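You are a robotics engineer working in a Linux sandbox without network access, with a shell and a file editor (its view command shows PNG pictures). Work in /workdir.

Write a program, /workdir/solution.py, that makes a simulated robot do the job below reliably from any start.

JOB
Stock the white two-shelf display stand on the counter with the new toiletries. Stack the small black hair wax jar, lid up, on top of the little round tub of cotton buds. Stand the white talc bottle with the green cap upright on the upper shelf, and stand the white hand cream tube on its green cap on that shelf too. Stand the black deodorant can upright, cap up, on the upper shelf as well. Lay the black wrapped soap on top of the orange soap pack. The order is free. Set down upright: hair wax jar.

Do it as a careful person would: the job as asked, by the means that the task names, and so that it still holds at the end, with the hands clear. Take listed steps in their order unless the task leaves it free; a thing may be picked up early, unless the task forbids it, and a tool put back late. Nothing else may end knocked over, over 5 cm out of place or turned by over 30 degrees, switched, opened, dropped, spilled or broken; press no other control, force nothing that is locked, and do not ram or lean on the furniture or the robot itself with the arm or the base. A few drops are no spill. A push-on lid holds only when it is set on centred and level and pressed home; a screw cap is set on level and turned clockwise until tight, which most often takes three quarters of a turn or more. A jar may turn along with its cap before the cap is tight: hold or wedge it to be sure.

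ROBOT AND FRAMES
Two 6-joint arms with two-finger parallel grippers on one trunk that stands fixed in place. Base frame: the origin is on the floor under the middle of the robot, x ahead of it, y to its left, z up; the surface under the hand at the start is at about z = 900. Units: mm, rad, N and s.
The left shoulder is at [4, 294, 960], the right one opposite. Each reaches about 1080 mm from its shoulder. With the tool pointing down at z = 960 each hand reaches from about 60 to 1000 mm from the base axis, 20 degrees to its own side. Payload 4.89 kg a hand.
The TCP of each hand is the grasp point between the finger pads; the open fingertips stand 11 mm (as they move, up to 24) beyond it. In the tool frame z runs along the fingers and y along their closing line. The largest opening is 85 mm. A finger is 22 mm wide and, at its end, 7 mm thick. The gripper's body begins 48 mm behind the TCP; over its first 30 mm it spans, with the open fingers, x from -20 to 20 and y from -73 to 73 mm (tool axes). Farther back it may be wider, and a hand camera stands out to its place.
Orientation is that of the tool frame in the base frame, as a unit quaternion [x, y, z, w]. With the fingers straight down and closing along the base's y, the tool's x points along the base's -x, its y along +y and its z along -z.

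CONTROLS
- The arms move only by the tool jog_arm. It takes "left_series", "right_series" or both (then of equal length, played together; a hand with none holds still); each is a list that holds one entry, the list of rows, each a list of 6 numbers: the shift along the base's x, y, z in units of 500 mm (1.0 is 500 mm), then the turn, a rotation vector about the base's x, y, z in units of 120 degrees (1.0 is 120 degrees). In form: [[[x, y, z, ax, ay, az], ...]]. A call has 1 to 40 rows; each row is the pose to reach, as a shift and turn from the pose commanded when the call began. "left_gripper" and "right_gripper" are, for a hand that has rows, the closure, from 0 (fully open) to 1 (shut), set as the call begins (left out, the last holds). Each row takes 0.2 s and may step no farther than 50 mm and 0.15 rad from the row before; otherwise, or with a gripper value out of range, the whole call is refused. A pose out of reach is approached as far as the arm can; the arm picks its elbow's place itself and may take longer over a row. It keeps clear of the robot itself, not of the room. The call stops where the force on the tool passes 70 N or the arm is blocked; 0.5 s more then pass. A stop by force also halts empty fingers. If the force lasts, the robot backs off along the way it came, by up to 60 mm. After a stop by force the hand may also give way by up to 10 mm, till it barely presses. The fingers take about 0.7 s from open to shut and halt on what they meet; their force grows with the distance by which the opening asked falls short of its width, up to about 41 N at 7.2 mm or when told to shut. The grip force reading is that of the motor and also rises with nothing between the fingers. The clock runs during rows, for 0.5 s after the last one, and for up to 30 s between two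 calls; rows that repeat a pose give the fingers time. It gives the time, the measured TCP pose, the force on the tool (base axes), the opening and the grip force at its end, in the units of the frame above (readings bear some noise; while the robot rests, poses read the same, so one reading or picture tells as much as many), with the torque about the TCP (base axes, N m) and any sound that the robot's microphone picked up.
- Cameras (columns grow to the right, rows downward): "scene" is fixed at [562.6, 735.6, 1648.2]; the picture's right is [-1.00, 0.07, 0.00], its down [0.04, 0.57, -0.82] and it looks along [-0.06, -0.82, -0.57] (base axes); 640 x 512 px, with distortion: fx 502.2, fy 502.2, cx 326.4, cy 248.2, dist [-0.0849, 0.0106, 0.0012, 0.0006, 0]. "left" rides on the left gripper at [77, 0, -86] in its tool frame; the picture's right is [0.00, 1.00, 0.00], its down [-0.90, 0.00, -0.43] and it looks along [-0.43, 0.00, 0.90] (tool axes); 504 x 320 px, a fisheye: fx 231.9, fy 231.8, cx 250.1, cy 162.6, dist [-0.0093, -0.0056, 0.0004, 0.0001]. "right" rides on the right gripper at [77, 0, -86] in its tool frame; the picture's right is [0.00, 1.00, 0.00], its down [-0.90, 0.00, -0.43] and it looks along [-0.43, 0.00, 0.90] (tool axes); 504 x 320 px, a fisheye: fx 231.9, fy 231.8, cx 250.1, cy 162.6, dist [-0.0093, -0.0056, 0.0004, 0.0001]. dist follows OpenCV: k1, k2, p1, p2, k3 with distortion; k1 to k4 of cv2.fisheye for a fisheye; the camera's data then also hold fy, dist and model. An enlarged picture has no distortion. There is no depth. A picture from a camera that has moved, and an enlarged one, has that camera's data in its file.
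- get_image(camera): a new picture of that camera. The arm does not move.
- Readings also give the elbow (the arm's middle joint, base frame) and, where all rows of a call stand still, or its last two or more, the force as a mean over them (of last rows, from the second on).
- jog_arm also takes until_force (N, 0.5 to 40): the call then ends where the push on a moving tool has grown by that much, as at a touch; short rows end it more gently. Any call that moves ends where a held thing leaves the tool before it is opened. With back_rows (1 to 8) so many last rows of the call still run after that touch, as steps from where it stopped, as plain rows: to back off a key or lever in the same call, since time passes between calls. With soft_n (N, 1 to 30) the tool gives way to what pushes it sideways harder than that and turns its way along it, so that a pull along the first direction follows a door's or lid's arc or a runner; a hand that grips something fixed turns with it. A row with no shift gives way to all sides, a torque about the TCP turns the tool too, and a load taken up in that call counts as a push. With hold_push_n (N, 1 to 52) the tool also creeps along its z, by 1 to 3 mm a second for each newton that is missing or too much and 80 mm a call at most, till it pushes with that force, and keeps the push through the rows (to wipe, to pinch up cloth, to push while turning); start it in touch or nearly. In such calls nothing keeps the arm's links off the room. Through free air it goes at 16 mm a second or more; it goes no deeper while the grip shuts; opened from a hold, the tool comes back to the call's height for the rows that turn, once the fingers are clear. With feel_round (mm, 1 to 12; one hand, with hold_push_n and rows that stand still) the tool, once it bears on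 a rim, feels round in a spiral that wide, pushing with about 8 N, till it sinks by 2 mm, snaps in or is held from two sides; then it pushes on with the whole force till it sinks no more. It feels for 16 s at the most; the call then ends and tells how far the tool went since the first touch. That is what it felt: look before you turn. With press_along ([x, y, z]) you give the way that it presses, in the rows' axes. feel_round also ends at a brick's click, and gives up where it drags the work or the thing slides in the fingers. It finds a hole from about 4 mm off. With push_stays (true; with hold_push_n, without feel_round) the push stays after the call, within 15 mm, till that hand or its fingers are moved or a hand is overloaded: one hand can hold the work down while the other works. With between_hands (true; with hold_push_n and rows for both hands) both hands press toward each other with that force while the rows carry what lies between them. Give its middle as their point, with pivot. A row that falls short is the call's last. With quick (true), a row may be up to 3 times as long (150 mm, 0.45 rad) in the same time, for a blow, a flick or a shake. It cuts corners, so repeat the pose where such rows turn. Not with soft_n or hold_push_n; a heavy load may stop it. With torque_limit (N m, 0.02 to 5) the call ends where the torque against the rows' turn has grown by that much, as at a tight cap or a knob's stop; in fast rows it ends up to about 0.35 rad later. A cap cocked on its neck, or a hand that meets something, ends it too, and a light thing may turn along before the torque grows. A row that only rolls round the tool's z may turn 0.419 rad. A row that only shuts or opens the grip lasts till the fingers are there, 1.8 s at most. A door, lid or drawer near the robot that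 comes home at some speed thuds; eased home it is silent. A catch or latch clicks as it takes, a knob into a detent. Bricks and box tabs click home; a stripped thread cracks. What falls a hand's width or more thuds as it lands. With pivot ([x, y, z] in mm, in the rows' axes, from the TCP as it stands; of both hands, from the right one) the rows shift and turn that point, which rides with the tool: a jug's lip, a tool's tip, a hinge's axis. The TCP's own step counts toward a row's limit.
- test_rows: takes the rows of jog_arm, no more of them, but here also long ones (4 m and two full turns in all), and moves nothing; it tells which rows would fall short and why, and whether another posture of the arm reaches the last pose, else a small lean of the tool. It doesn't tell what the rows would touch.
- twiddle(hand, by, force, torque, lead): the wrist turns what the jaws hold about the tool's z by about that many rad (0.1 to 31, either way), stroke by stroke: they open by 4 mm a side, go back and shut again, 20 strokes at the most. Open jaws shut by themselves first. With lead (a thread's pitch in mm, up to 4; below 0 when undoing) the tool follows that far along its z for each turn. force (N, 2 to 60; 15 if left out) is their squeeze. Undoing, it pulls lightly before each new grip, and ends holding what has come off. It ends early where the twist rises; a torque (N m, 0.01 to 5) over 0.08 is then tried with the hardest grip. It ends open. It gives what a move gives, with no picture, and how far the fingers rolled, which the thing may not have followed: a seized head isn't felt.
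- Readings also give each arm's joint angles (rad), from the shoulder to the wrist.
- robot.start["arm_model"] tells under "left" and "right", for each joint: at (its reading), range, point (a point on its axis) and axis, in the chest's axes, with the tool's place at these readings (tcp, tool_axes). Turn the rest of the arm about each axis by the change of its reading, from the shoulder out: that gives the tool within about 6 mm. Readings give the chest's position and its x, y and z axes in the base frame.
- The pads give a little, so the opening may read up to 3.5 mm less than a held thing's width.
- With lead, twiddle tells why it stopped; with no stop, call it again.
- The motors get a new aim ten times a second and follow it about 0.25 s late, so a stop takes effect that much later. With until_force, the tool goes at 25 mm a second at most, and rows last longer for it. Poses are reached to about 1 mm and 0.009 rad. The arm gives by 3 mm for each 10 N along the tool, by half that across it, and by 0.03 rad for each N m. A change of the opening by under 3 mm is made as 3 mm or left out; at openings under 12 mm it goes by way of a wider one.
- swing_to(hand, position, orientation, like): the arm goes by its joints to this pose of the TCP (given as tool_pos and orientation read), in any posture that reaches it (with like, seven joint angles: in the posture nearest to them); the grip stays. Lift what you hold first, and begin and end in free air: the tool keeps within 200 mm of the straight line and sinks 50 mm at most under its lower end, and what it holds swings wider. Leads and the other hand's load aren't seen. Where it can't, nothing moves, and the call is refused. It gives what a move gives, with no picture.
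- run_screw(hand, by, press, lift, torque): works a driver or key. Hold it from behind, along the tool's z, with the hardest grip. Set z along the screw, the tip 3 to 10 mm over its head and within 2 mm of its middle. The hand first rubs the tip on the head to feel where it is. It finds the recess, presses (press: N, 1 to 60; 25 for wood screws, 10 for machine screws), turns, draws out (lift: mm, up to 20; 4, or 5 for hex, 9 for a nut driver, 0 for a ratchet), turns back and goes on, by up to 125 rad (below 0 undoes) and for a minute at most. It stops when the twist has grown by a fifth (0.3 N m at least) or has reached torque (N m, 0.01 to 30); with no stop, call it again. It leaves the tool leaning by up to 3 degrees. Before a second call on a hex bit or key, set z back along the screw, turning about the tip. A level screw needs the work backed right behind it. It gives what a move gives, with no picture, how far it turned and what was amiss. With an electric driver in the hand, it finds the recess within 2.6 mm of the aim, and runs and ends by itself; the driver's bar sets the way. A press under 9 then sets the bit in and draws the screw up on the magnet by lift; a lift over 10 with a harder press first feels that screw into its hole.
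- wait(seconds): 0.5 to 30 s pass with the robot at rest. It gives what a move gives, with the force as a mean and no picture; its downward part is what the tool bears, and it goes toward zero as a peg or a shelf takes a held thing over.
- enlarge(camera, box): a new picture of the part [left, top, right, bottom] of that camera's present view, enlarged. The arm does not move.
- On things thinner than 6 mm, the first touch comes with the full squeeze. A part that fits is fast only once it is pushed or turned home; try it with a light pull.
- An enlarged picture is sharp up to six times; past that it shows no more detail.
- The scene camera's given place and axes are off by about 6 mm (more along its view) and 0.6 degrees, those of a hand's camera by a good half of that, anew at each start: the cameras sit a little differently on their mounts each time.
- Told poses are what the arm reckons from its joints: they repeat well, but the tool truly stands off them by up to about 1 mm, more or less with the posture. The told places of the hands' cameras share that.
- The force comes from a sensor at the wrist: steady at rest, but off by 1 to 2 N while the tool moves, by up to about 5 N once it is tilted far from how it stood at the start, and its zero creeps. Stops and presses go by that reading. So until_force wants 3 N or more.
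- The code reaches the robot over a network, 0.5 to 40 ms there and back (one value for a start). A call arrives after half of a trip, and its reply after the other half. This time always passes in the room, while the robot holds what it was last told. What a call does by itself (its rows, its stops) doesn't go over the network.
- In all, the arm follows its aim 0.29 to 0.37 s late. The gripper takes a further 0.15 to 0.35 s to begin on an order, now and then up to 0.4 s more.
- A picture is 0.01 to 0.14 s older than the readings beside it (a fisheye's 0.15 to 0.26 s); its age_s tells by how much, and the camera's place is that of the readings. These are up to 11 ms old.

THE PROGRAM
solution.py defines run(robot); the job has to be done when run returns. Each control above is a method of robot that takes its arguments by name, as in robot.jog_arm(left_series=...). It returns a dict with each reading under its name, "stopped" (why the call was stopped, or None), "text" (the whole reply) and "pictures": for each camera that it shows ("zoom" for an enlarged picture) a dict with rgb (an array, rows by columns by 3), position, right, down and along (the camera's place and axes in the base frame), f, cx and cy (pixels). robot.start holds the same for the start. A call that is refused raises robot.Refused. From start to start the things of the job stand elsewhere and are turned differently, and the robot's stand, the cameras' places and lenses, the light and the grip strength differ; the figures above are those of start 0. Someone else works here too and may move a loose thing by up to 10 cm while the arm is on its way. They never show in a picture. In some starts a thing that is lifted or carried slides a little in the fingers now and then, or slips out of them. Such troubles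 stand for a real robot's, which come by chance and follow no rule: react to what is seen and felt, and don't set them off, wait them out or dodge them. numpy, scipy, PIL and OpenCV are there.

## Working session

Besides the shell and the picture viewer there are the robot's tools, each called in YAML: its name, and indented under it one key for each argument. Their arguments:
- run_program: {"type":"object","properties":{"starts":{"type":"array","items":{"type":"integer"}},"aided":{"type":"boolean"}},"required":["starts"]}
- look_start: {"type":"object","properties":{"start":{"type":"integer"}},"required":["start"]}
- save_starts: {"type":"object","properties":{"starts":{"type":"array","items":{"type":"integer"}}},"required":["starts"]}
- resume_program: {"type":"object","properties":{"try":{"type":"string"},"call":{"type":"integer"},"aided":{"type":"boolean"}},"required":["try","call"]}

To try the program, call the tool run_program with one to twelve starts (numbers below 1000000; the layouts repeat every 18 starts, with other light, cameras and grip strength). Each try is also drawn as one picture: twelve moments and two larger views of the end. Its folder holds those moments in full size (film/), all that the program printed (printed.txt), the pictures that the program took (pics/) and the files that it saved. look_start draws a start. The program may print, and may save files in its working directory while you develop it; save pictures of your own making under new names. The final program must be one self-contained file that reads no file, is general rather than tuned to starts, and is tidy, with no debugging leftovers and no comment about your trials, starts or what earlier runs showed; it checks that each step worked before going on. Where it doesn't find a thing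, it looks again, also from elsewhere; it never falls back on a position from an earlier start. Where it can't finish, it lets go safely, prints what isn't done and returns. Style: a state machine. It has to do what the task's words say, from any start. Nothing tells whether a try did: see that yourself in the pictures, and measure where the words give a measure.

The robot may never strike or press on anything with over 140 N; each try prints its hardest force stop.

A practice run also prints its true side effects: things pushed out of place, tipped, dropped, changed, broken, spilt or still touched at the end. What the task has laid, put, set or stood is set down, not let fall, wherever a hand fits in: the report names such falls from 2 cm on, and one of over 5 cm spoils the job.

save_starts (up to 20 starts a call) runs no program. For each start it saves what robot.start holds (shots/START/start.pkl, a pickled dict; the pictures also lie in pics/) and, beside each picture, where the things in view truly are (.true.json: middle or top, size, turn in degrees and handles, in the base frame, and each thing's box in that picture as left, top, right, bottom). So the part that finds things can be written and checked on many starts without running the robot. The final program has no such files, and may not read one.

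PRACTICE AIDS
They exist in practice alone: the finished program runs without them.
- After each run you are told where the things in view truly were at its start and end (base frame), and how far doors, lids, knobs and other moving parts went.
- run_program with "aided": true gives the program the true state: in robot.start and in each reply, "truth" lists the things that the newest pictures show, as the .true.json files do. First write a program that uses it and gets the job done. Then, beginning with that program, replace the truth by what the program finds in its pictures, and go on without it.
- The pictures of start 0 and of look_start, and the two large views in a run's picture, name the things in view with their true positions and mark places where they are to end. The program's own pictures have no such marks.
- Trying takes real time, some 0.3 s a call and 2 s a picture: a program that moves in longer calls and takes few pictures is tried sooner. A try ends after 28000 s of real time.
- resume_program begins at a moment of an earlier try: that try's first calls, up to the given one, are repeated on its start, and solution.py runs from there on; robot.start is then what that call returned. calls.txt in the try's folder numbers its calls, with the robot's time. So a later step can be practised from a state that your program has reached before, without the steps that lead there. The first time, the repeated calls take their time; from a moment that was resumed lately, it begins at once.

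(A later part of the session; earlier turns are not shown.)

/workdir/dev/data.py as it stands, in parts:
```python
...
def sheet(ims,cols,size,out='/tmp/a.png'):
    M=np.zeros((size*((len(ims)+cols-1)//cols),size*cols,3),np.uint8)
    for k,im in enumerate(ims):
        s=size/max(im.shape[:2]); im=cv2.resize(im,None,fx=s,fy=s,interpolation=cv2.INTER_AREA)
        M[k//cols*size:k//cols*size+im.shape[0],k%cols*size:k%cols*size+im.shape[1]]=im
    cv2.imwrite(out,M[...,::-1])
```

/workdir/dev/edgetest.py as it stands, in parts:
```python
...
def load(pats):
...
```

View /workdir/runs/012_start80/film.png

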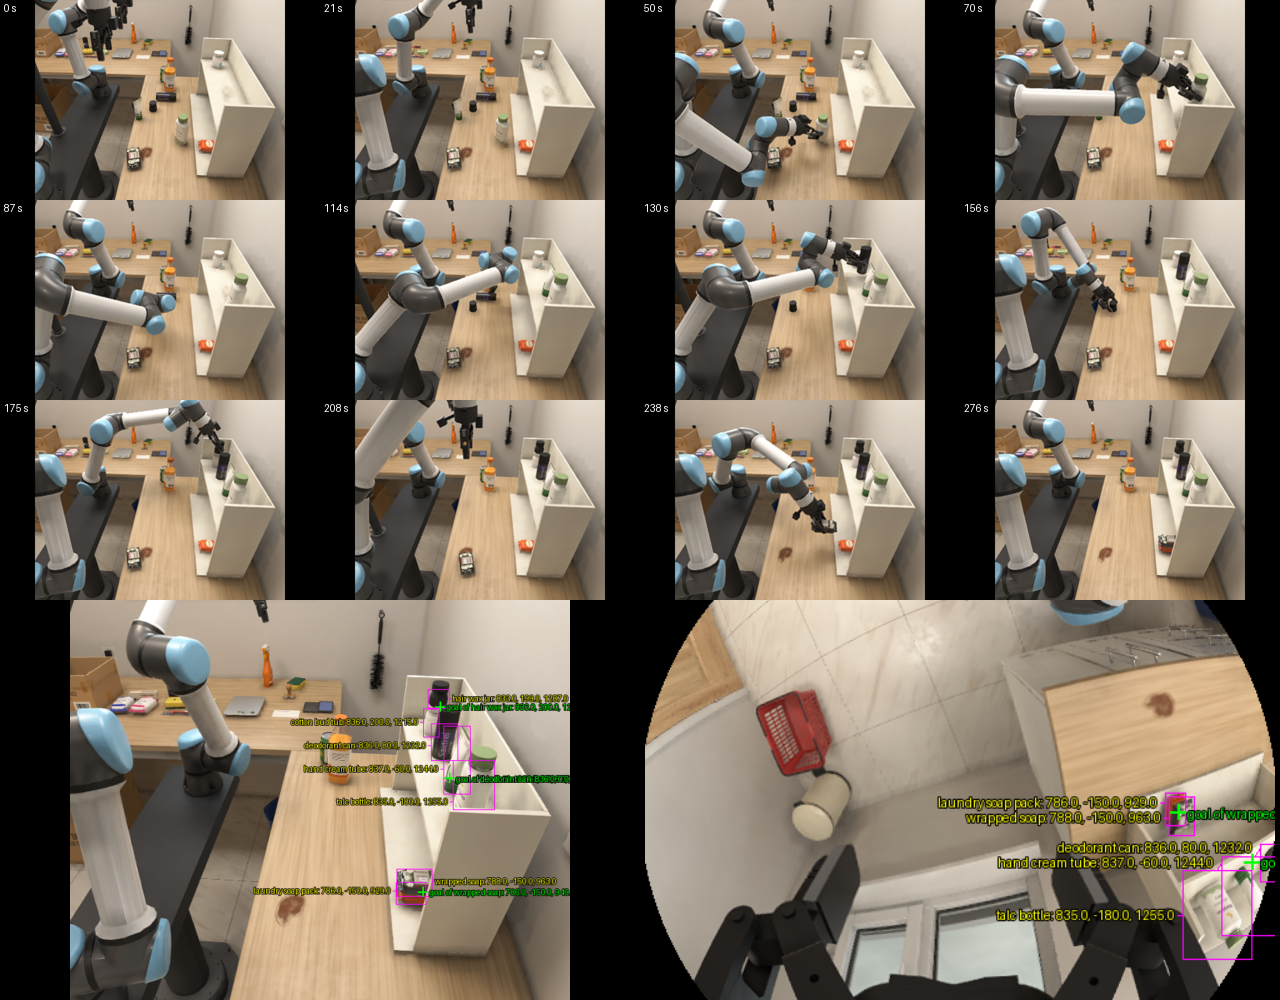

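```bash
cd /workdir && cp prog.py dev/fallback_v2.py; cat runs/012_start80/printed.txt | cut -c1-200; awk '{printf "%s:%s:%s ", $1,$2,substr($4,1,3)}' runs/012_start80/calls.txt; ls runs/012_start80/pics | grep png | tr '\n' ' '
```

```text
Setback: stopped in row 10 (left hand): the force on the tool changed by as much as was asked; the commanded pose now lies on the row's line, as far along as the tool got
Done: talc bottle upright on the upper shelf
Done: hand cream tube on its cap on the upper shelf
Done: deodorant can upright on the upper shelf
Done: hair wax jar on the cotton bud tub
Done: wrapped soap on the orange soap pack
1:1.9:jog 2:1.9:enl 3:2.0:enl 4:2.0:enl 5:4.0:jog 6:4.0:enl 7:4.1:enl 8:4.1:enl 9:8.3:jog 10:9.6:jog 11:9.6:enl 12:11.4:jog 13:11.4:enl 14:13.8:jog 15:13.8:enl 16:13.8:enl 17:16.6:jog 18:20.5:jog 19:20.5:enl 20:22.5:jog 21:22.5:enl 22:24.9:jog 23:24.9:enl 24:25.0:enl 25:43.0:jog 26:47.5:jog 27:47.5:enl 28:49.5:jog 29:52.6:jog 30:52.6:enl 31:55.0:jog 32:56.5:jog 33:61.6:jog 34:61.6:enl 35:64.2:jog 36:69.8:jog 37:72.0:jog 38:74.3:jog 39:74.3:enl 40:79.8:jog 41:79.8:enl 42:81.8:jog 43:84.7:jog 44:84.7:enl 45:87.1:jog 46:88.6:jog 47:97.3:jog 48:97.3:enl 49:99.9:jog 50:105.7:jog 51:108.0:jog 52:110.2:jog 53:110.3:enl 54:114.1:jog 55:114.1:enl 56:116.1:jog 57:119.2:jog 58:119.2:enl 59:121.7:jog 60:123.2:jog 61:127.7:jog 62:127.7:enl 63:130.2:jog 64:135.8:jog 65:138.3:jog 66:140.6:jog 67:140.6:enl 68:146.9:jog 69:151.2:jog 70:151.3:enl 71:153.2:jog 72:156.1:jog 73:156.1:enl 74:158.7:jog 75:160.2:jog 76:165.4:jog 77:165.4:enl 78:167.9:jog 79:167.9:enl 80:169.3:jog 81:175.1:jog 82:177.6:jog 83:179.8:jog 84:179.9:enl 85:184.4:jog 86:184.4:enl 87:186.4:jog 88:188.9:jog 89:190.8:jog 90:193.5:jog 91:197.1:jog 92:197.1:enl 93:199.0:jog 94:199.0:enl 95:201.4:jog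 96:201.4:enl 97:201.4:enl 98:204.2:jog 99:208.1:jog 100:208.1:enl 101:209.9:jog 102:209.9:enl 103:212.2:jog 104:212.2:enl 105:212.3:enl 106:217.9:jog 107:223.8:jog 108:223.8:enl 109:225.8:jog 110:228.7:jog 111:228.7:enl 112:231.2:jog 113:232.8:jog 114:237.5:jog 115:237.5:enl 116:240.3:jog 117:240.3:enl 118:241.7:jog 119:247.4:jog 120:249.9:jog 121:252.2:jog 122:252.2:enl 123:256.0:jog 124:256.0:enl 125:257.9:jog 126:257.9:enl 127:260.3:jog 128:260.3:enl 129:260.4:enl 130:263.1:jog 131:267.0:jog 132:267.0:enl 133:268.8:jog 134:268.8:enl 135:271.1:jog 136:271.2:enl 137:271.2:enl 138:275.7:jog 000_left.png 000_right.png 000_scene.png 002_zoom.png 003_zoom.png 004_zoom.png 006_zoom.png 007_zoom.png 008_zoom.png 012_zoom.png 014_zoom.png 017_zoom.png 018_zoom.png 022_zoom.png 024_zoom.png 026_zoom.png 027_zoom.png 031_zoom.png 035_zoom.png 041_zoom.png 047_zoom.png 050_zoom.png 053_zoom.png 059_zoom.png 065_zoom.png 068_zoom.png 071_zoom.png 076_zoom.png 083_zoom.png 087_zoom.png 091_zoom.png 096_zoom.png 098_zoom.png 104_zoom.png 107_zoom.png 114_zoom.png 116_zoom.png 118_zoom.png 119_zoom.png 123_zoom.png 125_zoom.png 127_zoom.png 128_zoom.png 132_zoom.png 135_zoom.png 140_zoom.png 142_zoom.png 148_zoom.png 150_zoom.png 152_zoom.png 154_zoom.png 155_zoom.png 159_zoom.png 161_zoom.png 163_zoom.png 164_zoom.png 
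```

run_program:
  starts: [89,90,91,92,93,94,1001,2002,3003,4004,5005,6006]

```text
start 89: the program ran to its end; ended at 236 s after 117 calls; force stops 0; side effects: none; picture: runs/013_start89/film.png
truly, at the start (base frame, mm): hair wax jar middle [438.0, 180.0, 928.0], turned 90.0 degrees; cotton bud tub middle [786.0, 250.0, 1215.0], turned 90.0 degrees; talc bottle middle [655.0, -310.0, 981.0], turned -146.0 degrees; upper display shelf top [786.0, 50.0, 1174.0], turned 0.0 degrees; hand cream tube middle [572.0, 122.0, 970.0], turned 125.0 degrees; deodorant can middle [506.0, 290.0, 924.0], turned 90.0 degrees; wrapped soap middle [468.0, -161.0, 917.0], turned -97.0 degrees; laundry soap pack middle [736.0, -100.0, 929.0], turned 90.0 degrees; lid middle [530.0, 410.0, 1129.0], turned -100.0 degrees
truly, at the end (base frame, mm): hair wax jar middle [785.0, 250.0, 1287.0], turned 74.0 degrees; cotton bud tub middle [786.0, 250.0, 1215.0], turned 90.0 degrees; talc bottle middle [782.0, -130.0, 1255.0], turned -177.0 degrees; upper display shelf top [786.0, 50.0, 1174.0], turned 0.0 degrees; hand cream tube middle [784.0, -11.0, 1244.0], turned 85.0 degrees; deodorant can middle [784.0, 130.0, 1232.0], turned 94.0 degrees; wrapped soap middle [738.0, -99.0, 963.0], turned -90.0 degrees; laundry soap pack middle [736.0, -100.0, 929.0], turned 90.0 degrees; lid middle [530.0, 410.0, 1129.0], turned -100.0 degrees
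truly, parts that move: light switch rocker turns from -7 (shut) to 7 (open) degrees: 7 at the start, 7 to 7 on the way, 7 at the end; top drawer unit drawer slides from 0 (shut) to 475 (open) mm: 0 at the start, 0 to 0 on the way, 0 at the end; second drawer unit drawer slides from 0 (shut) to 475 (open) mm: 0 at the start, 0 to 0 on the way, 0 at the end; right stock cupboard door turns from 0 (shut) to 108 (open) degrees: 0 at the start, 0 to 0 on the way, 0 at the end
Done: talc bottle upright on the upper shelf
Done: hand cream tube on its cap on the upper shelf
Done: deodorant can upright on the upper shelf
Done: hair wax jar on the cotton bud tub
Done: wrapped soap on the orange soap pack

start 90: the program ran to its end; ended at 239 s after 116 calls; force stops 0; side effects: none; picture: runs/013_start90/film.png
truly, at the start (base frame, mm): hair wax jar middle [438.0, 130.0, 928.0], turned 90.0 degrees; cotton bud tub middle [786.0, 200.0, 1215.0], turned 90.0 degrees; talc bottle middle [371.0, -420.0, 981.0], turned -10.0 degrees; upper display shelf top [786.0, 0.0, 1174.0], turned 0.0 degrees; hand cream tube middle [575.0, 32.0, 970.0], turned -167.0 degrees; deodorant can middle [506.0, 240.0, 924.0], turned 90.0 degrees; wrapped soap middle [541.0, -137.0, 917.0], turned 38.0 degrees; laundry soap pack middle [736.0, -150.0, 929.0], turned 90.0 degrees; lid middle [530.0, 360.0, 1129.0], turned -100.0 degrees; talc cap middle [371.0, -420.0, 1055.0], turned -10.0 degrees
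truly, at the end (base frame, mm): hair wax jar middle [782.0, 200.0, 1287.0], turned 83.0 degrees; cotton bud tub middle [786.0, 200.0, 1215.0], turned 90.0 degrees; talc bottle middle [780.0, -181.0, 1255.0], turned 68.0 degrees; upper display shelf top [786.0, 0.0, 1174.0], turned 0.0 degrees; hand cream tube middle [781.0, -61.0, 1244.0], turned 88.0 degrees; deodorant can middle [781.0, 79.0, 1232.0], turned 94.0 degrees; wrapped soap middle [738.0, -151.0, 963.0], turned 90.0 degrees; laundry soap pack middle [736.0, -150.0, 929.0], turned 90.0 degrees; lid middle [530.0, 360.0, 1129.0], turned -100.0 degrees
truly, parts that move: light switch rocker turns from -7 (shut) to 7 (open) degrees: 7 at the start, 7 to 7 on the way, 7 at the end; top drawer unit drawer slides from 0 (shut) to 475 (open) mm: 0 at the start, 0 to 0 on the way, 0 at the end; second drawer unit drawer slides from 0 (shut) to 475 (open) mm: 0 at the start, 0 to 0 on the way, 0 at the end
Done: talc bottle upright on the upper shelf
Done: hand cream tube on its cap on the upper shelf
Done: deodorant can upright on the upper shelf
Done: hair wax jar on the cotton bud tub
Done: wrapped soap on the orange soap pack

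start 91: the program ran to its end; ended at 530 s after 282 calls; force stops 0; side effects: buds tipped; buds bundle tipped; buds was pushed out of place; picture: runs/013_start91/film.png
truly, at the start (base frame, mm): hair wax jar middle [538.0, 130.0, 928.0], turned 90.0 degrees; cotton bud tub middle [886.0, 200.0, 1215.0], turned 90.0 degrees; talc bottle middle [619.0, -327.0, 981.0], turned 47.0 degrees; upper display shelf top [886.0, 0.0, 1174.0], turned 0.0 degrees; hand cream tube middle [487.0, 231.0, 970.0], turned -146.0 degrees; deodorant can middle [606.0, 240.0, 924.0], turned 90.0 degrees; wrapped soap middle [710.0, -150.0, 917.0], turned -8.0 degrees; laundry soap pack middle [836.0, -150.0, 929.0], turned 90.0 degrees; lid middle [630.0, 360.0, 1129.0], turned -100.0 degrees
truly, at the end (base frame, mm): hair wax jar middle [533.0, 101.0, 928.0], turned 85.0 degrees; cotton bud tub middle [879.0, 200.0, 1201.0], turned 100.0 degrees; talc bottle middle [882.0, -181.0, 1255.0], turned 3.0 degrees; upper display shelf top [886.0, 0.0, 1174.0], turned 0.0 degrees; hand cream tube middle [880.0, -61.0, 1244.0], turned -177.0 degrees; deodorant can middle [885.0, 79.0, 1232.0], turned 95.0 degrees; wrapped soap middle [837.0, -149.0, 963.0], turned -90.0 degrees; laundry soap pack middle [836.0, -150.0, 929.0], turned 90.0 degrees
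truly, parts that move: light switch rocker turns from -7 (shut) to 7 (open) degrees: 7 at the start, 7 to 7 on the way, 7 at the end; top drawer unit drawer slides from 0 (shut) to 475 (open) mm: 0 at the start, 0 to 0 on the way, 0 at the end; second drawer unit drawer slides from 0 (shut) to 475 (open) mm: 0 at the start, 0 to 0 on the way, 0 at the end
Setback: the hair wax jar did not come to rest where it should
Setback: the hair wax jar did not come to rest where it should
Setback: stopped in row 4 (right hand): the held thing left the tool; the commanded pose is now the measured one
Done: talc bottle upright on the upper shelf
Done: hand cream tube on its cap on the upper shelf
Done: deodorant can upright on the upper shelf
NOT DONE: hair wax jar on the cotton bud tub
Done: wrapped soap on the orange soap pack

start 92: the program ran to its end; ended at 241 s after 117 calls; force stops 0; side effects: none; picture: runs/013_start92/film.png
truly, at the start (base frame, mm): hair wax jar middle [438.0, 180.0, 928.0], turned 90.0 degrees; cotton bud tub middle [786.0, 250.0, 1215.0], turned 90.0 degrees; talc bottle middle [489.0, -323.0, 981.0], turned -123.0 degrees; upper display shelf top [786.0, 50.0, 1174.0], turned 0.0 degrees; hand cream tube middle [614.0, 93.0, 970.0], turned -62.0 degrees; deodorant can middle [506.0, 290.0, 924.0], turned 90.0 degrees; wrapped soap middle [431.0, -6.0, 917.0], turned -48.0 degrees; laundry soap pack middle [736.0, -100.0, 929.0], turned 90.0 degrees; lid middle [530.0, 410.0, 1129.0], turned -100.0 degrees; talc cap middle [489.0, -323.0, 1055.0], turned -123.0 degrees
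truly, at the end (base frame, mm): hair wax jar middle [785.0, 250.0, 1287.0], turned 75.0 degrees; cotton bud tub middle [786.0, 250.0, 1215.0], turned 90.0 degrees; talc bottle middle [784.0, -130.0, 1255.0], turned -30.0 degrees; upper display shelf top [786.0, 50.0, 1174.0], turned 0.0 degrees; hand cream tube middle [783.0, -8.0, 1244.0], turned -95.0 degrees; deodorant can middle [784.0, 131.0, 1232.0], turned 94.0 degrees; wrapped soap middle [736.0, -100.0, 963.0], turned -90.0 degrees; laundry soap pack middle [736.0, -100.0, 929.0], turned 90.0 degrees; lid middle [530.0, 410.0, 1129.0], turned -100.0 degrees
truly, parts that move: light switch rocker turns from -7 (shut) to 7 (open) degrees: 7 at the start, 7 to 7 on the way, 7 at the end; top drawer unit drawer slides from 0 (shut) to 475 (open) mm: 0 at the start, 0 to 0 on the way, 0 at the end; second drawer unit drawer slides from 0 (shut) to 475 (open) mm: 0 at the start, 0 to 0 on the way, 0 at the end; left stock cupboard door turns from 0 (shut) to 108 (open) degrees: 0 at the start, 0 to 0 on the way, 0 at the end
Done: talc bottle upright on the upper shelf
Done: hand cream tube on its cap on the upper shelf
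Done: deodorant can upright on the upper shelf
Done: hair wax jar on the cotton bud tub
Done: wrapped soap on the orange soap pack

start 93: the program ran to its end; ended at 229 s after 117 calls; force stops 0; side effects: none; picture: runs/013_start93/film.png
truly, at the start (base frame, mm): hair wax jar middle [488.0, 130.0, 928.0], turned 90.0 degrees; cotton bud tub middle [836.0, 200.0, 1215.0], turned 90.0 degrees; talc bottle middle [454.0, -131.0, 981.0], turned 84.0 degrees; upper display shelf top [836.0, 0.0, 1174.0], turned 0.0 degrees; hand cream tube middle [541.0, 55.0, 970.0], turned -81.0 degrees; deodorant can middle [556.0, 240.0, 924.0], turned 90.0 degrees; wrapped soap middle [577.0, -108.0, 917.0], turned -87.0 degrees; laundry soap pack middle [786.0, -150.0, 929.0], turned 90.0 degrees; talc cap middle [454.0, -131.0, 1055.0], turned 84.0 degrees; lid middle [580.0, 360.0, 1129.0], turned -100.0 degrees
truly, at the end (base frame, mm): hair wax jar middle [832.0, 200.0, 1287.0], turned 104.0 degrees; cotton bud tub middle [836.0, 200.0, 1215.0], turned 90.0 degrees; talc bottle middle [835.0, -182.0, 1255.0], turned -1.0 degrees; upper display shelf top [836.0, 0.0, 1174.0], turned 0.0 degrees; hand cream tube middle [833.0, -61.0, 1244.0], turned -89.0 degrees; deodorant can middle [835.0, 79.0, 1232.0], turned 93.0 degrees; wrapped soap middle [787.0, -149.0, 963.0], turned -90.0 degrees; laundry soap pack middle [786.0, -150.0, 929.0], turned 90.0 degrees
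truly, parts that move: top drawer unit drawer slides from 0 (shut) to 475 (open) mm: 0 at the start, 0 to 0 on the way, 0 at the end; second drawer unit drawer slides from 0 (shut) to 475 (open) mm: 0 at the start, 0 to 0 on the way, 0 at the end; left stock cupboard door turns from 0 (shut) to 108 (open) degrees: 0 at the start, 0 to 0 on the way, 0 at the end
Done: talc bottle upright on the upper shelf
Done: hand cream tube on its cap on the upper shelf
Done: deodorant can upright on the upper shelf
Done: hair wax jar on the cotton bud tub
Done: wrapped soap on the orange soap pack

start 94: the program ran to its end; ended at 227 s after 118 calls; force stops 0; side effects: none; picture: runs/013_start94/film.png
truly, at the start (base frame, mm): hair wax jar middle [488.0, 130.0, 928.0], turned 90.0 degrees; cotton bud tub middle [836.0, 200.0, 1215.0], turned 90.0 degrees; talc bottle middle [633.0, -402.0, 981.0], turned 159.0 degrees; upper display shelf top [836.0, 0.0, 1174.0], turned 0.0 degrees; hand cream tube middle [494.0, -147.0, 970.0], turned -165.0 degrees; deodorant can middle [556.0, 240.0, 924.0], turned 90.0 degrees; wrapped soap middle [557.0, -262.0, 917.0], turned -8.0 degrees; laundry soap pack middle [786.0, -150.0, 929.0], turned 90.0 degrees; lid middle [580.0, 360.0, 1129.0], turned -100.0 degrees
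truly, at the end (base frame, mm): hair wax jar middle [835.0, 200.0, 1287.0], turned 105.0 degrees; cotton bud tub middle [836.0, 200.0, 1215.0], turned 90.0 degrees; talc bottle middle [831.0, -179.0, 1255.0], turned 177.0 degrees; upper display shelf top [836.0, 0.0, 1174.0], turned 0.0 degrees; hand cream tube middle [834.0, -57.0, 1244.0], turned -92.0 degrees; deodorant can middle [834.0, 81.0, 1232.0], turned 94.0 degrees; wrapped soap middle [786.0, -151.0, 963.0], turned 90.0 degrees; laundry soap pack middle [786.0, -150.0, 929.0], turned 90.0 degrees
truly, parts that move: light switch rocker turns from -7 (shut) to 7 (open) degrees: 7 at the start, 7 to 7 on the way, 7 at the end; top drawer unit drawer slides from 0 (shut) to 475 (open) mm: 0 at the start, 0 to 0 on the way, 0 at the end; second drawer unit drawer slides from 0 (shut) to 475 (open) mm: 0 at the start, 0 to 0 on the way, 0 at the end; right stock cupboard door turns from 0 (shut) to 108 (open) degrees: 0 at the start, 0 to 0 on the way, 0 at the end
Done: talc bottle upright on the upper shelf
Done: hand cream tube on its cap on the upper shelf
Done: deodorant can upright on the upper shelf
Done: hair wax jar on the cotton bud tub
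Done: wrapped soap on the orange soap pack

start 1001: the program ran to its end; ended at 244 s after 117 calls; force stops 0; side effects: none; picture: runs/013_start1001/film.png
truly, at the start (base frame, mm): hair wax jar middle [538.0, 180.0, 928.0], turned 90.0 degrees; cotton bud tub middle [886.0, 250.0, 1215.0], turned 90.0 degrees; talc bottle middle [675.0, -304.0, 981.0], turned -51.0 degrees; upper display shelf top [886.0, 50.0, 1174.0], turned 0.0 degrees; hand cream tube middle [507.0, 27.0, 970.0], turned -6.0 degrees; deodorant can middle [606.0, 290.0, 924.0], turned 90.0 degrees; wrapped soap middle [653.0, 128.0, 917.0], turned 13.0 degrees; laundry soap pack middle [836.0, -100.0, 929.0], turned 90.0 degrees
truly, at the end (base frame, mm): hair wax jar middle [884.0, 251.0, 1287.0], turned 106.0 degrees; cotton bud tub middle [886.0, 250.0, 1215.0], turned 90.0 degrees; talc bottle middle [883.0, -129.0, 1255.0], turned 179.0 degrees; upper display shelf top [886.0, 50.0, 1174.0], turned 0.0 degrees; hand cream tube middle [884.0, -9.0, 1244.0], turned -89.0 degrees; deodorant can middle [885.0, 131.0, 1232.0], turned 92.0 degrees; wrapped soap middle [838.0, -100.0, 963.0], turned -90.0 degrees; laundry soap pack middle [836.0, -100.0, 929.0], turned 90.0 degrees
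truly, parts that move: light switch rocker turns from -7 (shut) to 7 (open) degrees: 7 at the start, 7 to 7 on the way, 7 at the end; top drawer unit drawer slides from 0 (shut) to 475 (open) mm: 0 at the start, 0 to 0 on the way, 0 at the end; left stock cupboard door turns from 0 (shut) to 108 (open) degrees: 0 at the start, 0 to 0 on the way, 0 at the end; second drawer unit drawer slides from 0 (shut) to 475 (open) mm: 0 at the start, 0 to 0 on the way, 0 at the end
Done: talc bottle upright on the upper shelf
Done: hand cream tube on its cap on the upper shelf
Done: deodorant can upright on the upper shelf
Done: hair wax jar on the cotton bud tub
Done: wrapped soap on the orange soap pack

start 2002: the program ran to its end; ended at 270 s after 136 calls; force stops 0; side effects: none; picture: runs/013_start2002/film.png
truly, at the start (base frame, mm): hair wax jar middle [488.0, 130.0, 928.0], turned 90.0 degrees; cotton bud tub middle [836.0, 200.0, 1215.0], turned 90.0 degrees; talc bottle middle [633.0, -402.0, 981.0], turned 159.0 degrees; upper display shelf top [836.0, 0.0, 1174.0], turned 0.0 degrees; hand cream tube middle [494.0, -147.0, 970.0], turned -165.0 degrees; deodorant can middle [556.0, 240.0, 924.0], turned 90.0 degrees; wrapped soap middle [557.0, -262.0, 917.0], turned -8.0 degrees; laundry soap pack middle [786.0, -150.0, 929.0], turned 90.0 degrees; lid middle [580.0, 360.0, 1129.0], turned -100.0 degrees
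truly, at the end (base frame, mm): hair wax jar middle [835.0, 200.0, 1287.0], turned 105.0 degrees; cotton bud tub middle [836.0, 200.0, 1215.0], turned 90.0 degrees; talc bottle middle [833.0, -178.0, 1255.0], turned 179.0 degrees; upper display shelf top [836.0, 0.0, 1174.0], turned 0.0 degrees; hand cream tube middle [836.0, -58.0, 1244.0], turned -91.0 degrees; deodorant can middle [836.0, 82.0, 1232.0], turned 93.0 degrees; wrapped soap middle [787.0, -149.0, 963.0], turned 90.0 degrees; laundry soap pack middle [786.0, -150.0, 929.0], turned 90.0 degrees
truly, parts that move: light switch rocker turns from -7 (shut) to 7 (open) degrees: 7 at the start, 7 to 7 on the way, 7 at the end; top drawer unit drawer slides from 0 (shut) to 475 (open) mm: 0 at the start, 0 to 0 on the way, 0 at the end; second drawer unit drawer slides from 0 (shut) to 475 (open) mm: 0 at the start, 0 to 0 on the way, 0 at the end; right stock cupboard door turns from 0 (shut) to 108 (open) degrees: 0 at the start, 0 to 0 on the way, 0 at the end
Done: talc bottle upright on the upper shelf
Done: hand cream tube on its cap on the upper shelf
Done: deodorant can upright on the upper shelf
Done: hair wax jar on the cotton bud tub
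Done: wrapped soap on the orange soap pack

start 3003: the program ran to its end; ended at 248 s after 133 calls; force stops 0; side effects: none; picture: runs/013_start3003/film.png
truly, at the start (base frame, mm): hair wax jar middle [488.0, 180.0, 928.0], turned 90.0 degrees; cotton bud tub middle [836.0, 250.0, 1215.0], turned 90.0 degrees; talc bottle middle [536.0, -360.0, 981.0], turned 84.0 degrees; upper display shelf top [836.0, 50.0, 1174.0], turned 0.0 degrees; hand cream tube middle [492.0, 116.0, 970.0], turned 172.0 degrees; deodorant can middle [556.0, 290.0, 924.0], turned 90.0 degrees; wrapped soap middle [478.0, -37.0, 917.0], turned 86.0 degrees; laundry soap pack middle [786.0, -100.0, 929.0], turned 90.0 degrees; lid middle [580.0, 410.0, 1129.0], turned -100.0 degrees; talc cap middle [536.0, -360.0, 1055.0], turned 84.0 degrees
truly, at the end (base frame, mm): hair wax jar middle [835.0, 251.0, 1287.0], turned 90.0 degrees; cotton bud tub middle [836.0, 250.0, 1215.0], turned 90.0 degrees; talc bottle middle [834.0, -129.0, 1255.0], turned 149.0 degrees; upper display shelf top [836.0, 50.0, 1174.0], turned 0.0 degrees; hand cream tube middle [836.0, -10.0, 1244.0], turned -88.0 degrees; deodorant can middle [836.0, 129.0, 1232.0], turned 79.0 degrees; wrapped soap middle [787.0, -100.0, 963.0], turned 90.0 degrees; laundry soap pack middle [786.0, -100.0, 929.0], turned 90.0 degrees; lid middle [580.0, 410.0, 1129.0], turned -100.0 degrees
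truly, parts that move: light switch rocker turns from -7 (shut) to 7 (open) degrees: 7 at the start, 7 to 7 on the way, 7 at the end; top drawer unit drawer slides from 0 (shut) to 475 (open) mm: 0 at the start, 0 to 0 on the way, 0 at the end; second drawer unit drawer slides from 0 (shut) to 475 (open) mm: 0 at the start, 0 to 0 on the way, 0 at the end; left stock cupboard door turns from 0 (shut) to 108 (open) degrees: 0 at the start, 0 to 0 on the way, 0 at the end; right stock cupboard door turns from 0 (shut) to 108 (open) degrees: 0 at the start, 0 to 0 on the way, 0 at the end
Done: talc bottle upright on the upper shelf
Done: hand cream tube on its cap on the upper shelf
Done: deodorant can upright on the upper shelf
Done: hair wax jar on the cotton bud tub
Done: wrapped soap on the orange soap pack

start 4004: the program ran to its end; ended at 238 s after 116 calls; force stops 0; side effects: none; picture: runs/013_start4004/film.png
truly, at the start (base frame, mm): hair wax jar middle [488.0, 130.0, 928.0], turned 90.0 degrees; cotton bud tub middle [836.0, 200.0, 1215.0], turned 90.0 degrees; talc bottle middle [653.0, -97.0, 981.0], turned -50.0 degrees; upper display shelf top [836.0, 0.0, 1174.0], turned 0.0 degrees; hand cream tube middle [414.0, 52.0, 970.0], turned -128.0 degrees; deodorant can middle [556.0, 240.0, 924.0], turned 90.0 degrees; wrapped soap middle [433.0, -231.0, 917.0], turned 15.0 degrees; laundry soap pack middle [786.0, -150.0, 929.0], turned 90.0 degrees; lid middle [580.0, 360.0, 1129.0], turned -100.0 degrees; talc cap middle [653.0, -97.0, 1055.0], turned -50.0 degrees
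truly, at the end (base frame, mm): hair wax jar middle [831.0, 201.0, 1287.0], turned 106.0 degrees; cotton bud tub middle [836.0, 200.0, 1215.0], turned 90.0 degrees; talc bottle middle [834.0, -181.0, 1255.0], turned -89.0 degrees; upper display shelf top [836.0, 0.0, 1174.0], turned 0.0 degrees; hand cream tube middle [834.0, -60.0, 1244.0], turned 86.0 degrees; deodorant can middle [834.0, 80.0, 1232.0], turned 95.0 degrees; wrapped soap middle [789.0, -151.0, 963.0], turned 89.0 degrees; laundry soap pack middle [786.0, -150.0, 929.0], turned 90.0 degrees
truly, parts that move: light switch rocker turns from -7 (shut) to 7 (open) degrees: 7 at the start, 7 to 7 on the way, 7 at the end; top drawer unit drawer slides from 0 (shut) to 475 (open) mm: 0 at the start, 0 to 0 on the way, 0 at the end; left stock cupboard door turns from 0 (shut) to 108 (open) degrees: 0 at the start, 0 to 0 on the way, 0 at the end; second drawer unit drawer slides from 0 (shut) to 475 (open) mm: 0 at the start, 0 to 0 on the way, 0 at the end; right stock cupboard door turns from 0 (shut) to 108 (open) degrees: 0 at the start, 0 to 0 on the way, 0 at the end
Done: talc bottle upright on the upper shelf
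Done: hand cream tube on its cap on the upper shelf
Done: deodorant can upright on the upper shelf
Done: hair wax jar on the cotton bud tub
Done: wrapped soap on the orange soap pack

start 5005: the program ran to its end; ended at 233 s after 117 calls; force stops 0; side effects: none; picture: runs/013_start5005/film.png
truly, at the start (base frame, mm): hair wax jar middle [538.0, 130.0, 928.0], turned 90.0 degrees; cotton bud tub middle [886.0, 200.0, 1215.0], turned 90.0 degrees; talc bottle middle [619.0, -327.0, 981.0], turned 47.0 degrees; upper display shelf top [886.0, 0.0, 1174.0], turned 0.0 degrees; hand cream tube middle [487.0, 231.0, 970.0], turned -146.0 degrees; deodorant can middle [606.0, 240.0, 924.0], turned 90.0 degrees; wrapped soap middle [710.0, -150.0, 917.0], turned -8.0 degrees; laundry soap pack middle [836.0, -150.0, 929.0], turned 90.0 degrees; lid middle [630.0, 360.0, 1129.0], turned -100.0 degrees
truly, at the end (base frame, mm): hair wax jar middle [883.0, 201.0, 1287.0], turned 95.0 degrees; cotton bud tub middle [886.0, 200.0, 1215.0], turned 90.0 degrees; talc bottle middle [883.0, -179.0, 1255.0], turned -4.0 degrees; upper display shelf top [886.0, 0.0, 1174.0], turned 0.0 degrees; hand cream tube middle [881.0, -60.0, 1244.0], turned -179.0 degrees; deodorant can middle [885.0, 80.0, 1232.0], turned 92.0 degrees; wrapped soap middle [837.0, -150.0, 963.0], turned -90.0 degrees; laundry soap pack middle [836.0, -150.0, 929.0], turned 90.0 degrees
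truly, parts that move: light switch rocker turns from -7 (shut) to 7 (open) degrees: 7 at the start, 7 to 7 on the way, 7 at the end; top drawer unit drawer slides from 0 (shut) to 475 (open) mm: 0 at the start, 0 to 0 on the way, 0 at the end; second drawer unit drawer slides from 0 (shut) to 475 (open) mm: 0 at the start, 0 to 0 on the way, 0 at the end
Done: talc bottle upright on the upper shelf
Done: hand cream tube on its cap on the upper shelf
Done: deodorant can upright on the upper shelf
Done: hair wax jar on the cotton bud tub
Done: wrapped soap on the orange soap pack

start 6006: the program ran to its end; ended at 246 s after 117 calls; force stops 0; side effects: none; picture: runs/013_start6006/film.png
truly, at the start (base frame, mm): hair wax jar middle [438.0, 130.0, 928.0], turned 90.0 degrees; cotton bud tub middle [786.0, 200.0, 1215.0], turned 90.0 degrees; talc bottle middle [496.0, -299.0, 981.0], turned 57.0 degrees; upper display shelf top [786.0, 0.0, 1174.0], turned 0.0 degrees; hand cream tube middle [361.0, 184.0, 970.0], turned 0.0 degrees; deodorant can middle [506.0, 240.0, 924.0], turned 90.0 degrees; wrapped soap middle [548.0, -45.0, 917.0], turned -24.0 degrees; laundry soap pack middle [736.0, -150.0, 929.0], turned 90.0 degrees; talc cap middle [496.0, -299.0, 1055.0], turned 57.0 degrees; lid middle [530.0, 360.0, 1129.0], turned -100.0 degrees
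truly, at the end (base frame, mm): hair wax jar middle [784.0, 200.0, 1287.0], turned 90.0 degrees; cotton bud tub middle [786.0, 200.0, 1215.0], turned 90.0 degrees; talc bottle middle [779.0, -139.0, 1255.0], turned 151.0 degrees; upper display shelf top [786.0, 0.0, 1174.0], turned 0.0 degrees; hand cream tube middle [782.0, -39.0, 1244.0], turned -104.0 degrees; deodorant can middle [783.0, 81.0, 1232.0], turned 94.0 degrees; wrapped soap middle [737.0, -151.0, 963.0], turned -90.0 degrees; laundry soap pack middle [736.0, -150.0, 929.0], turned 90.0 degrees; lid middle [530.0, 360.0, 1129.0], turned -100.0 degrees
truly, parts that move: light switch rocker turns from -7 (shut) to 7 (open) degrees: 7 at the start, 7 to 7 on the way, 7 at the end; top drawer unit drawer slides from 0 (shut) to 475 (open) mm: 0 at the start, 0 to 0 on the way, 0 at the end; second drawer unit drawer slides from 0 (shut) to 475 (open) mm: 0 at the start, 0 to 0 on the way, 0 at the end; left stock cupboard door turns from 0 (shut) to 108 (open) degrees: 0 at the start, 0 to 0 on the way, 0 at the end
Done: talc bottle upright on the upper shelf
Done: hand cream tube on its cap on the upper shelf
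Done: deodorant can upright on the upper shelf
Done: hair wax jar on the cotton bud tub
Done: wrapped soap on the orange soap pack
```

View /workdir/runs/013_start91/film.png

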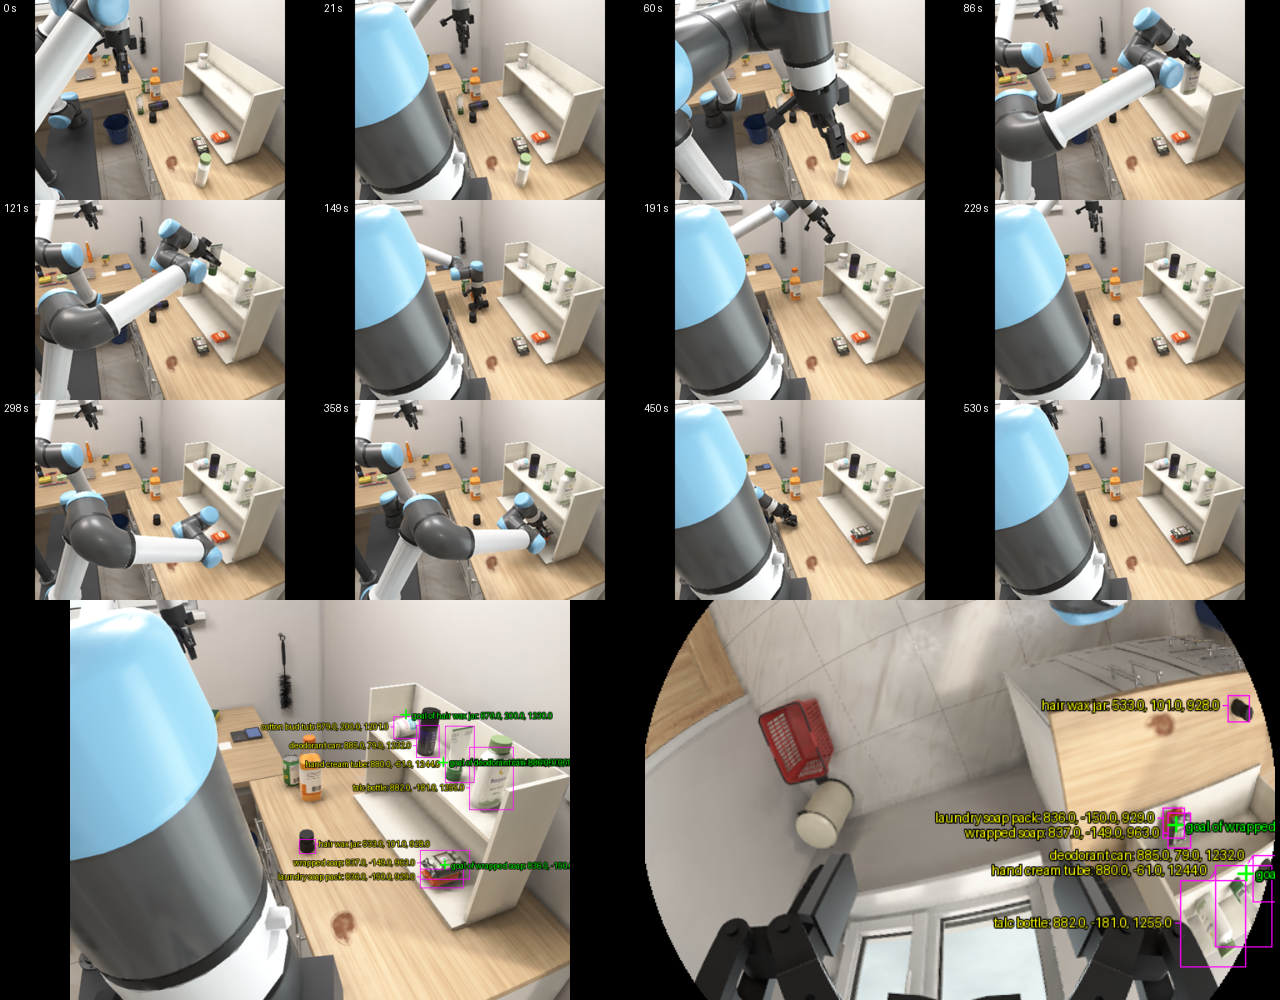

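```bash
cd /workdir; awk 'NR>=66 && NR<=135{printf "%s:%s:%s ", $1,$2,substr($4,1,3)}' runs/013_start91/calls.txt; echo; ls runs/013_start91/pics | grep png | sed 's/_zoom.png//' | tr '\n' ' '; cat dev/data.py | head -40
```

```text
66:128.2:jog 67:129.5:jog 68:131.8:jog 69:134.1:jog 70:134.1:enl 71:139.7:jog 72:144.0:jog 73:144.0:enl 74:145.9:jog 75:149.0:jog 76:149.0:enl 77:151.6:jog 78:153.1:jog 79:159.0:jog 80:159.0:enl 81:161.6:jog 82:167.3:jog 83:169.6:jog 84:171.9:jog 85:171.9:enl 86:176.2:jog 87:176.2:enl 88:178.2:jog 89:181.2:jog 90:181.3:enl 91:183.8:jog 92:185.3:jog 93:191.2:jog 94:191.2:enl 95:193.7:jog 96:193.7:enl 97:195.1:jog 98:196.2:jog 99:197.4:jog 100:198.7:jog 101:199.9:wai 102:204.6:jog 103:204.6:enl 104:207.1:jog 105:208.3:jog 106:209.4:jog 107:210.7:jog 108:211.9:wai 109:214.8:jog 110:216.1:jog 111:219.0:jog 112:221.7:jog 113:224.4:jog 114:224.4:enl 115:226.3:jog 116:226.4:enl 117:228.9:jog 118:228.9:enl 119:229.0:enl 120:231.8:jog 121:235.7:jog 122:235.7:enl 123:237.6:jog 124:237.6:enl 125:240.2:jog 126:240.2:enl 127:240.3:enl 128:248.8:jog 129:248.8:enl 130:251.3:jog 131:251.3:enl 132:253.3:jog 133:256.0:jog 134:259.5:jog 135:259.5:enl 
000_left.png 000_right.png 000_scene.png 002 003 004 006 007 008 012 014 017 018 022 024 026 027 030 032 035 036 040 042 045 046 049 052 058 060 066 069 072 078 085 089 093 098 104 106 110 115 117 125 137 139 142 143 146 148 150 151 154 156 160 162 165 166 169 171 173 174 178 181 189 191 193 194 198 200 202 203 207 210 214 216 222 225 229 233 238 241 243 245 246 249 251 253 254 258 261 265 271 273 275 277 278 281 283 286 287 289 291 293 294 297 299 301 302 305 307 309 310 313 315 317 318 import sys,pickle,glob; sys.path[:0]=['/workdir','/workdir/dev']
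import numpy as np,cv2
def recs(pat='00[45]_*'):
    for f in sorted(glob.glob(f'/workdir/runs/{pat}/rec.pkl')): yield f.split('/')[-2],pickle.load(open(f,'rb'))
def sheet(ims,cols,size,out='/tmp/a.png'):
    M=np.zeros((size*((len(ims)+cols-1)//cols),size*cols,3),np.uint8)
    for k,im in enumerate(ims):
        s=size/max(im.shape[:2]); im=cv2.resize(im,None,fx=s,fy=s,interpolation=cv2.INTER_AREA)
        M[k//cols*size:k//cols*size+im.shape[0],k%cols*size:k%cols*size+im.shape[1]]=im
    cv2.imwrite(out,M[...,::-1])
```

```bash
cd /workdir && python3 - <<'EOF'
import sys; sys.path.insert(0,'dev')
from data import *
import json
ims=[cv2.imread(f'runs/013_start91/pics/{n}_zoom.png')[...,::-1] for n in ('106','110','115','117','125','139')]
sheet(ims,3,400)
for n in ('115','117','125'): print({k:(np.round(v,2).tolist() if not isinstance(v,str) else v) for k,v in json.load(open(f'runs/013_start91/pics/{n}_zoom.json')).items()})
EOF
```

```text
{'position': [679.5, 237.6, 1415.6], 'right': [0.18, 0.98, 0.0], 'down': [0.41, -0.08, 0.91], 'along': [0.9, -0.16, -0.41], 'f': 416.3, 'cx': 255.7, 'cy': 210.4, 'age_s': 0.21}
{'position': [778.3, 217.5, 1342.0], 'right': [0.17, 0.99, -0.01], 'down': [0.4, -0.06, 0.91], 'along': [0.9, -0.16, -0.41], 'f': 426.7, 'cx': 253.6, 'cy': 433.9, 'age_s': 0.19}
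{'position': [374.2, 152.5, 1058.1], 'right': [0.25, 0.97, -0.0], 'down': [0.4, -0.1, 0.91], 'along': [0.88, -0.23, -0.42], 'f': 413.7, 'cx': 260.7, 'cy': 211.7, 'age_s': 0.2}
```

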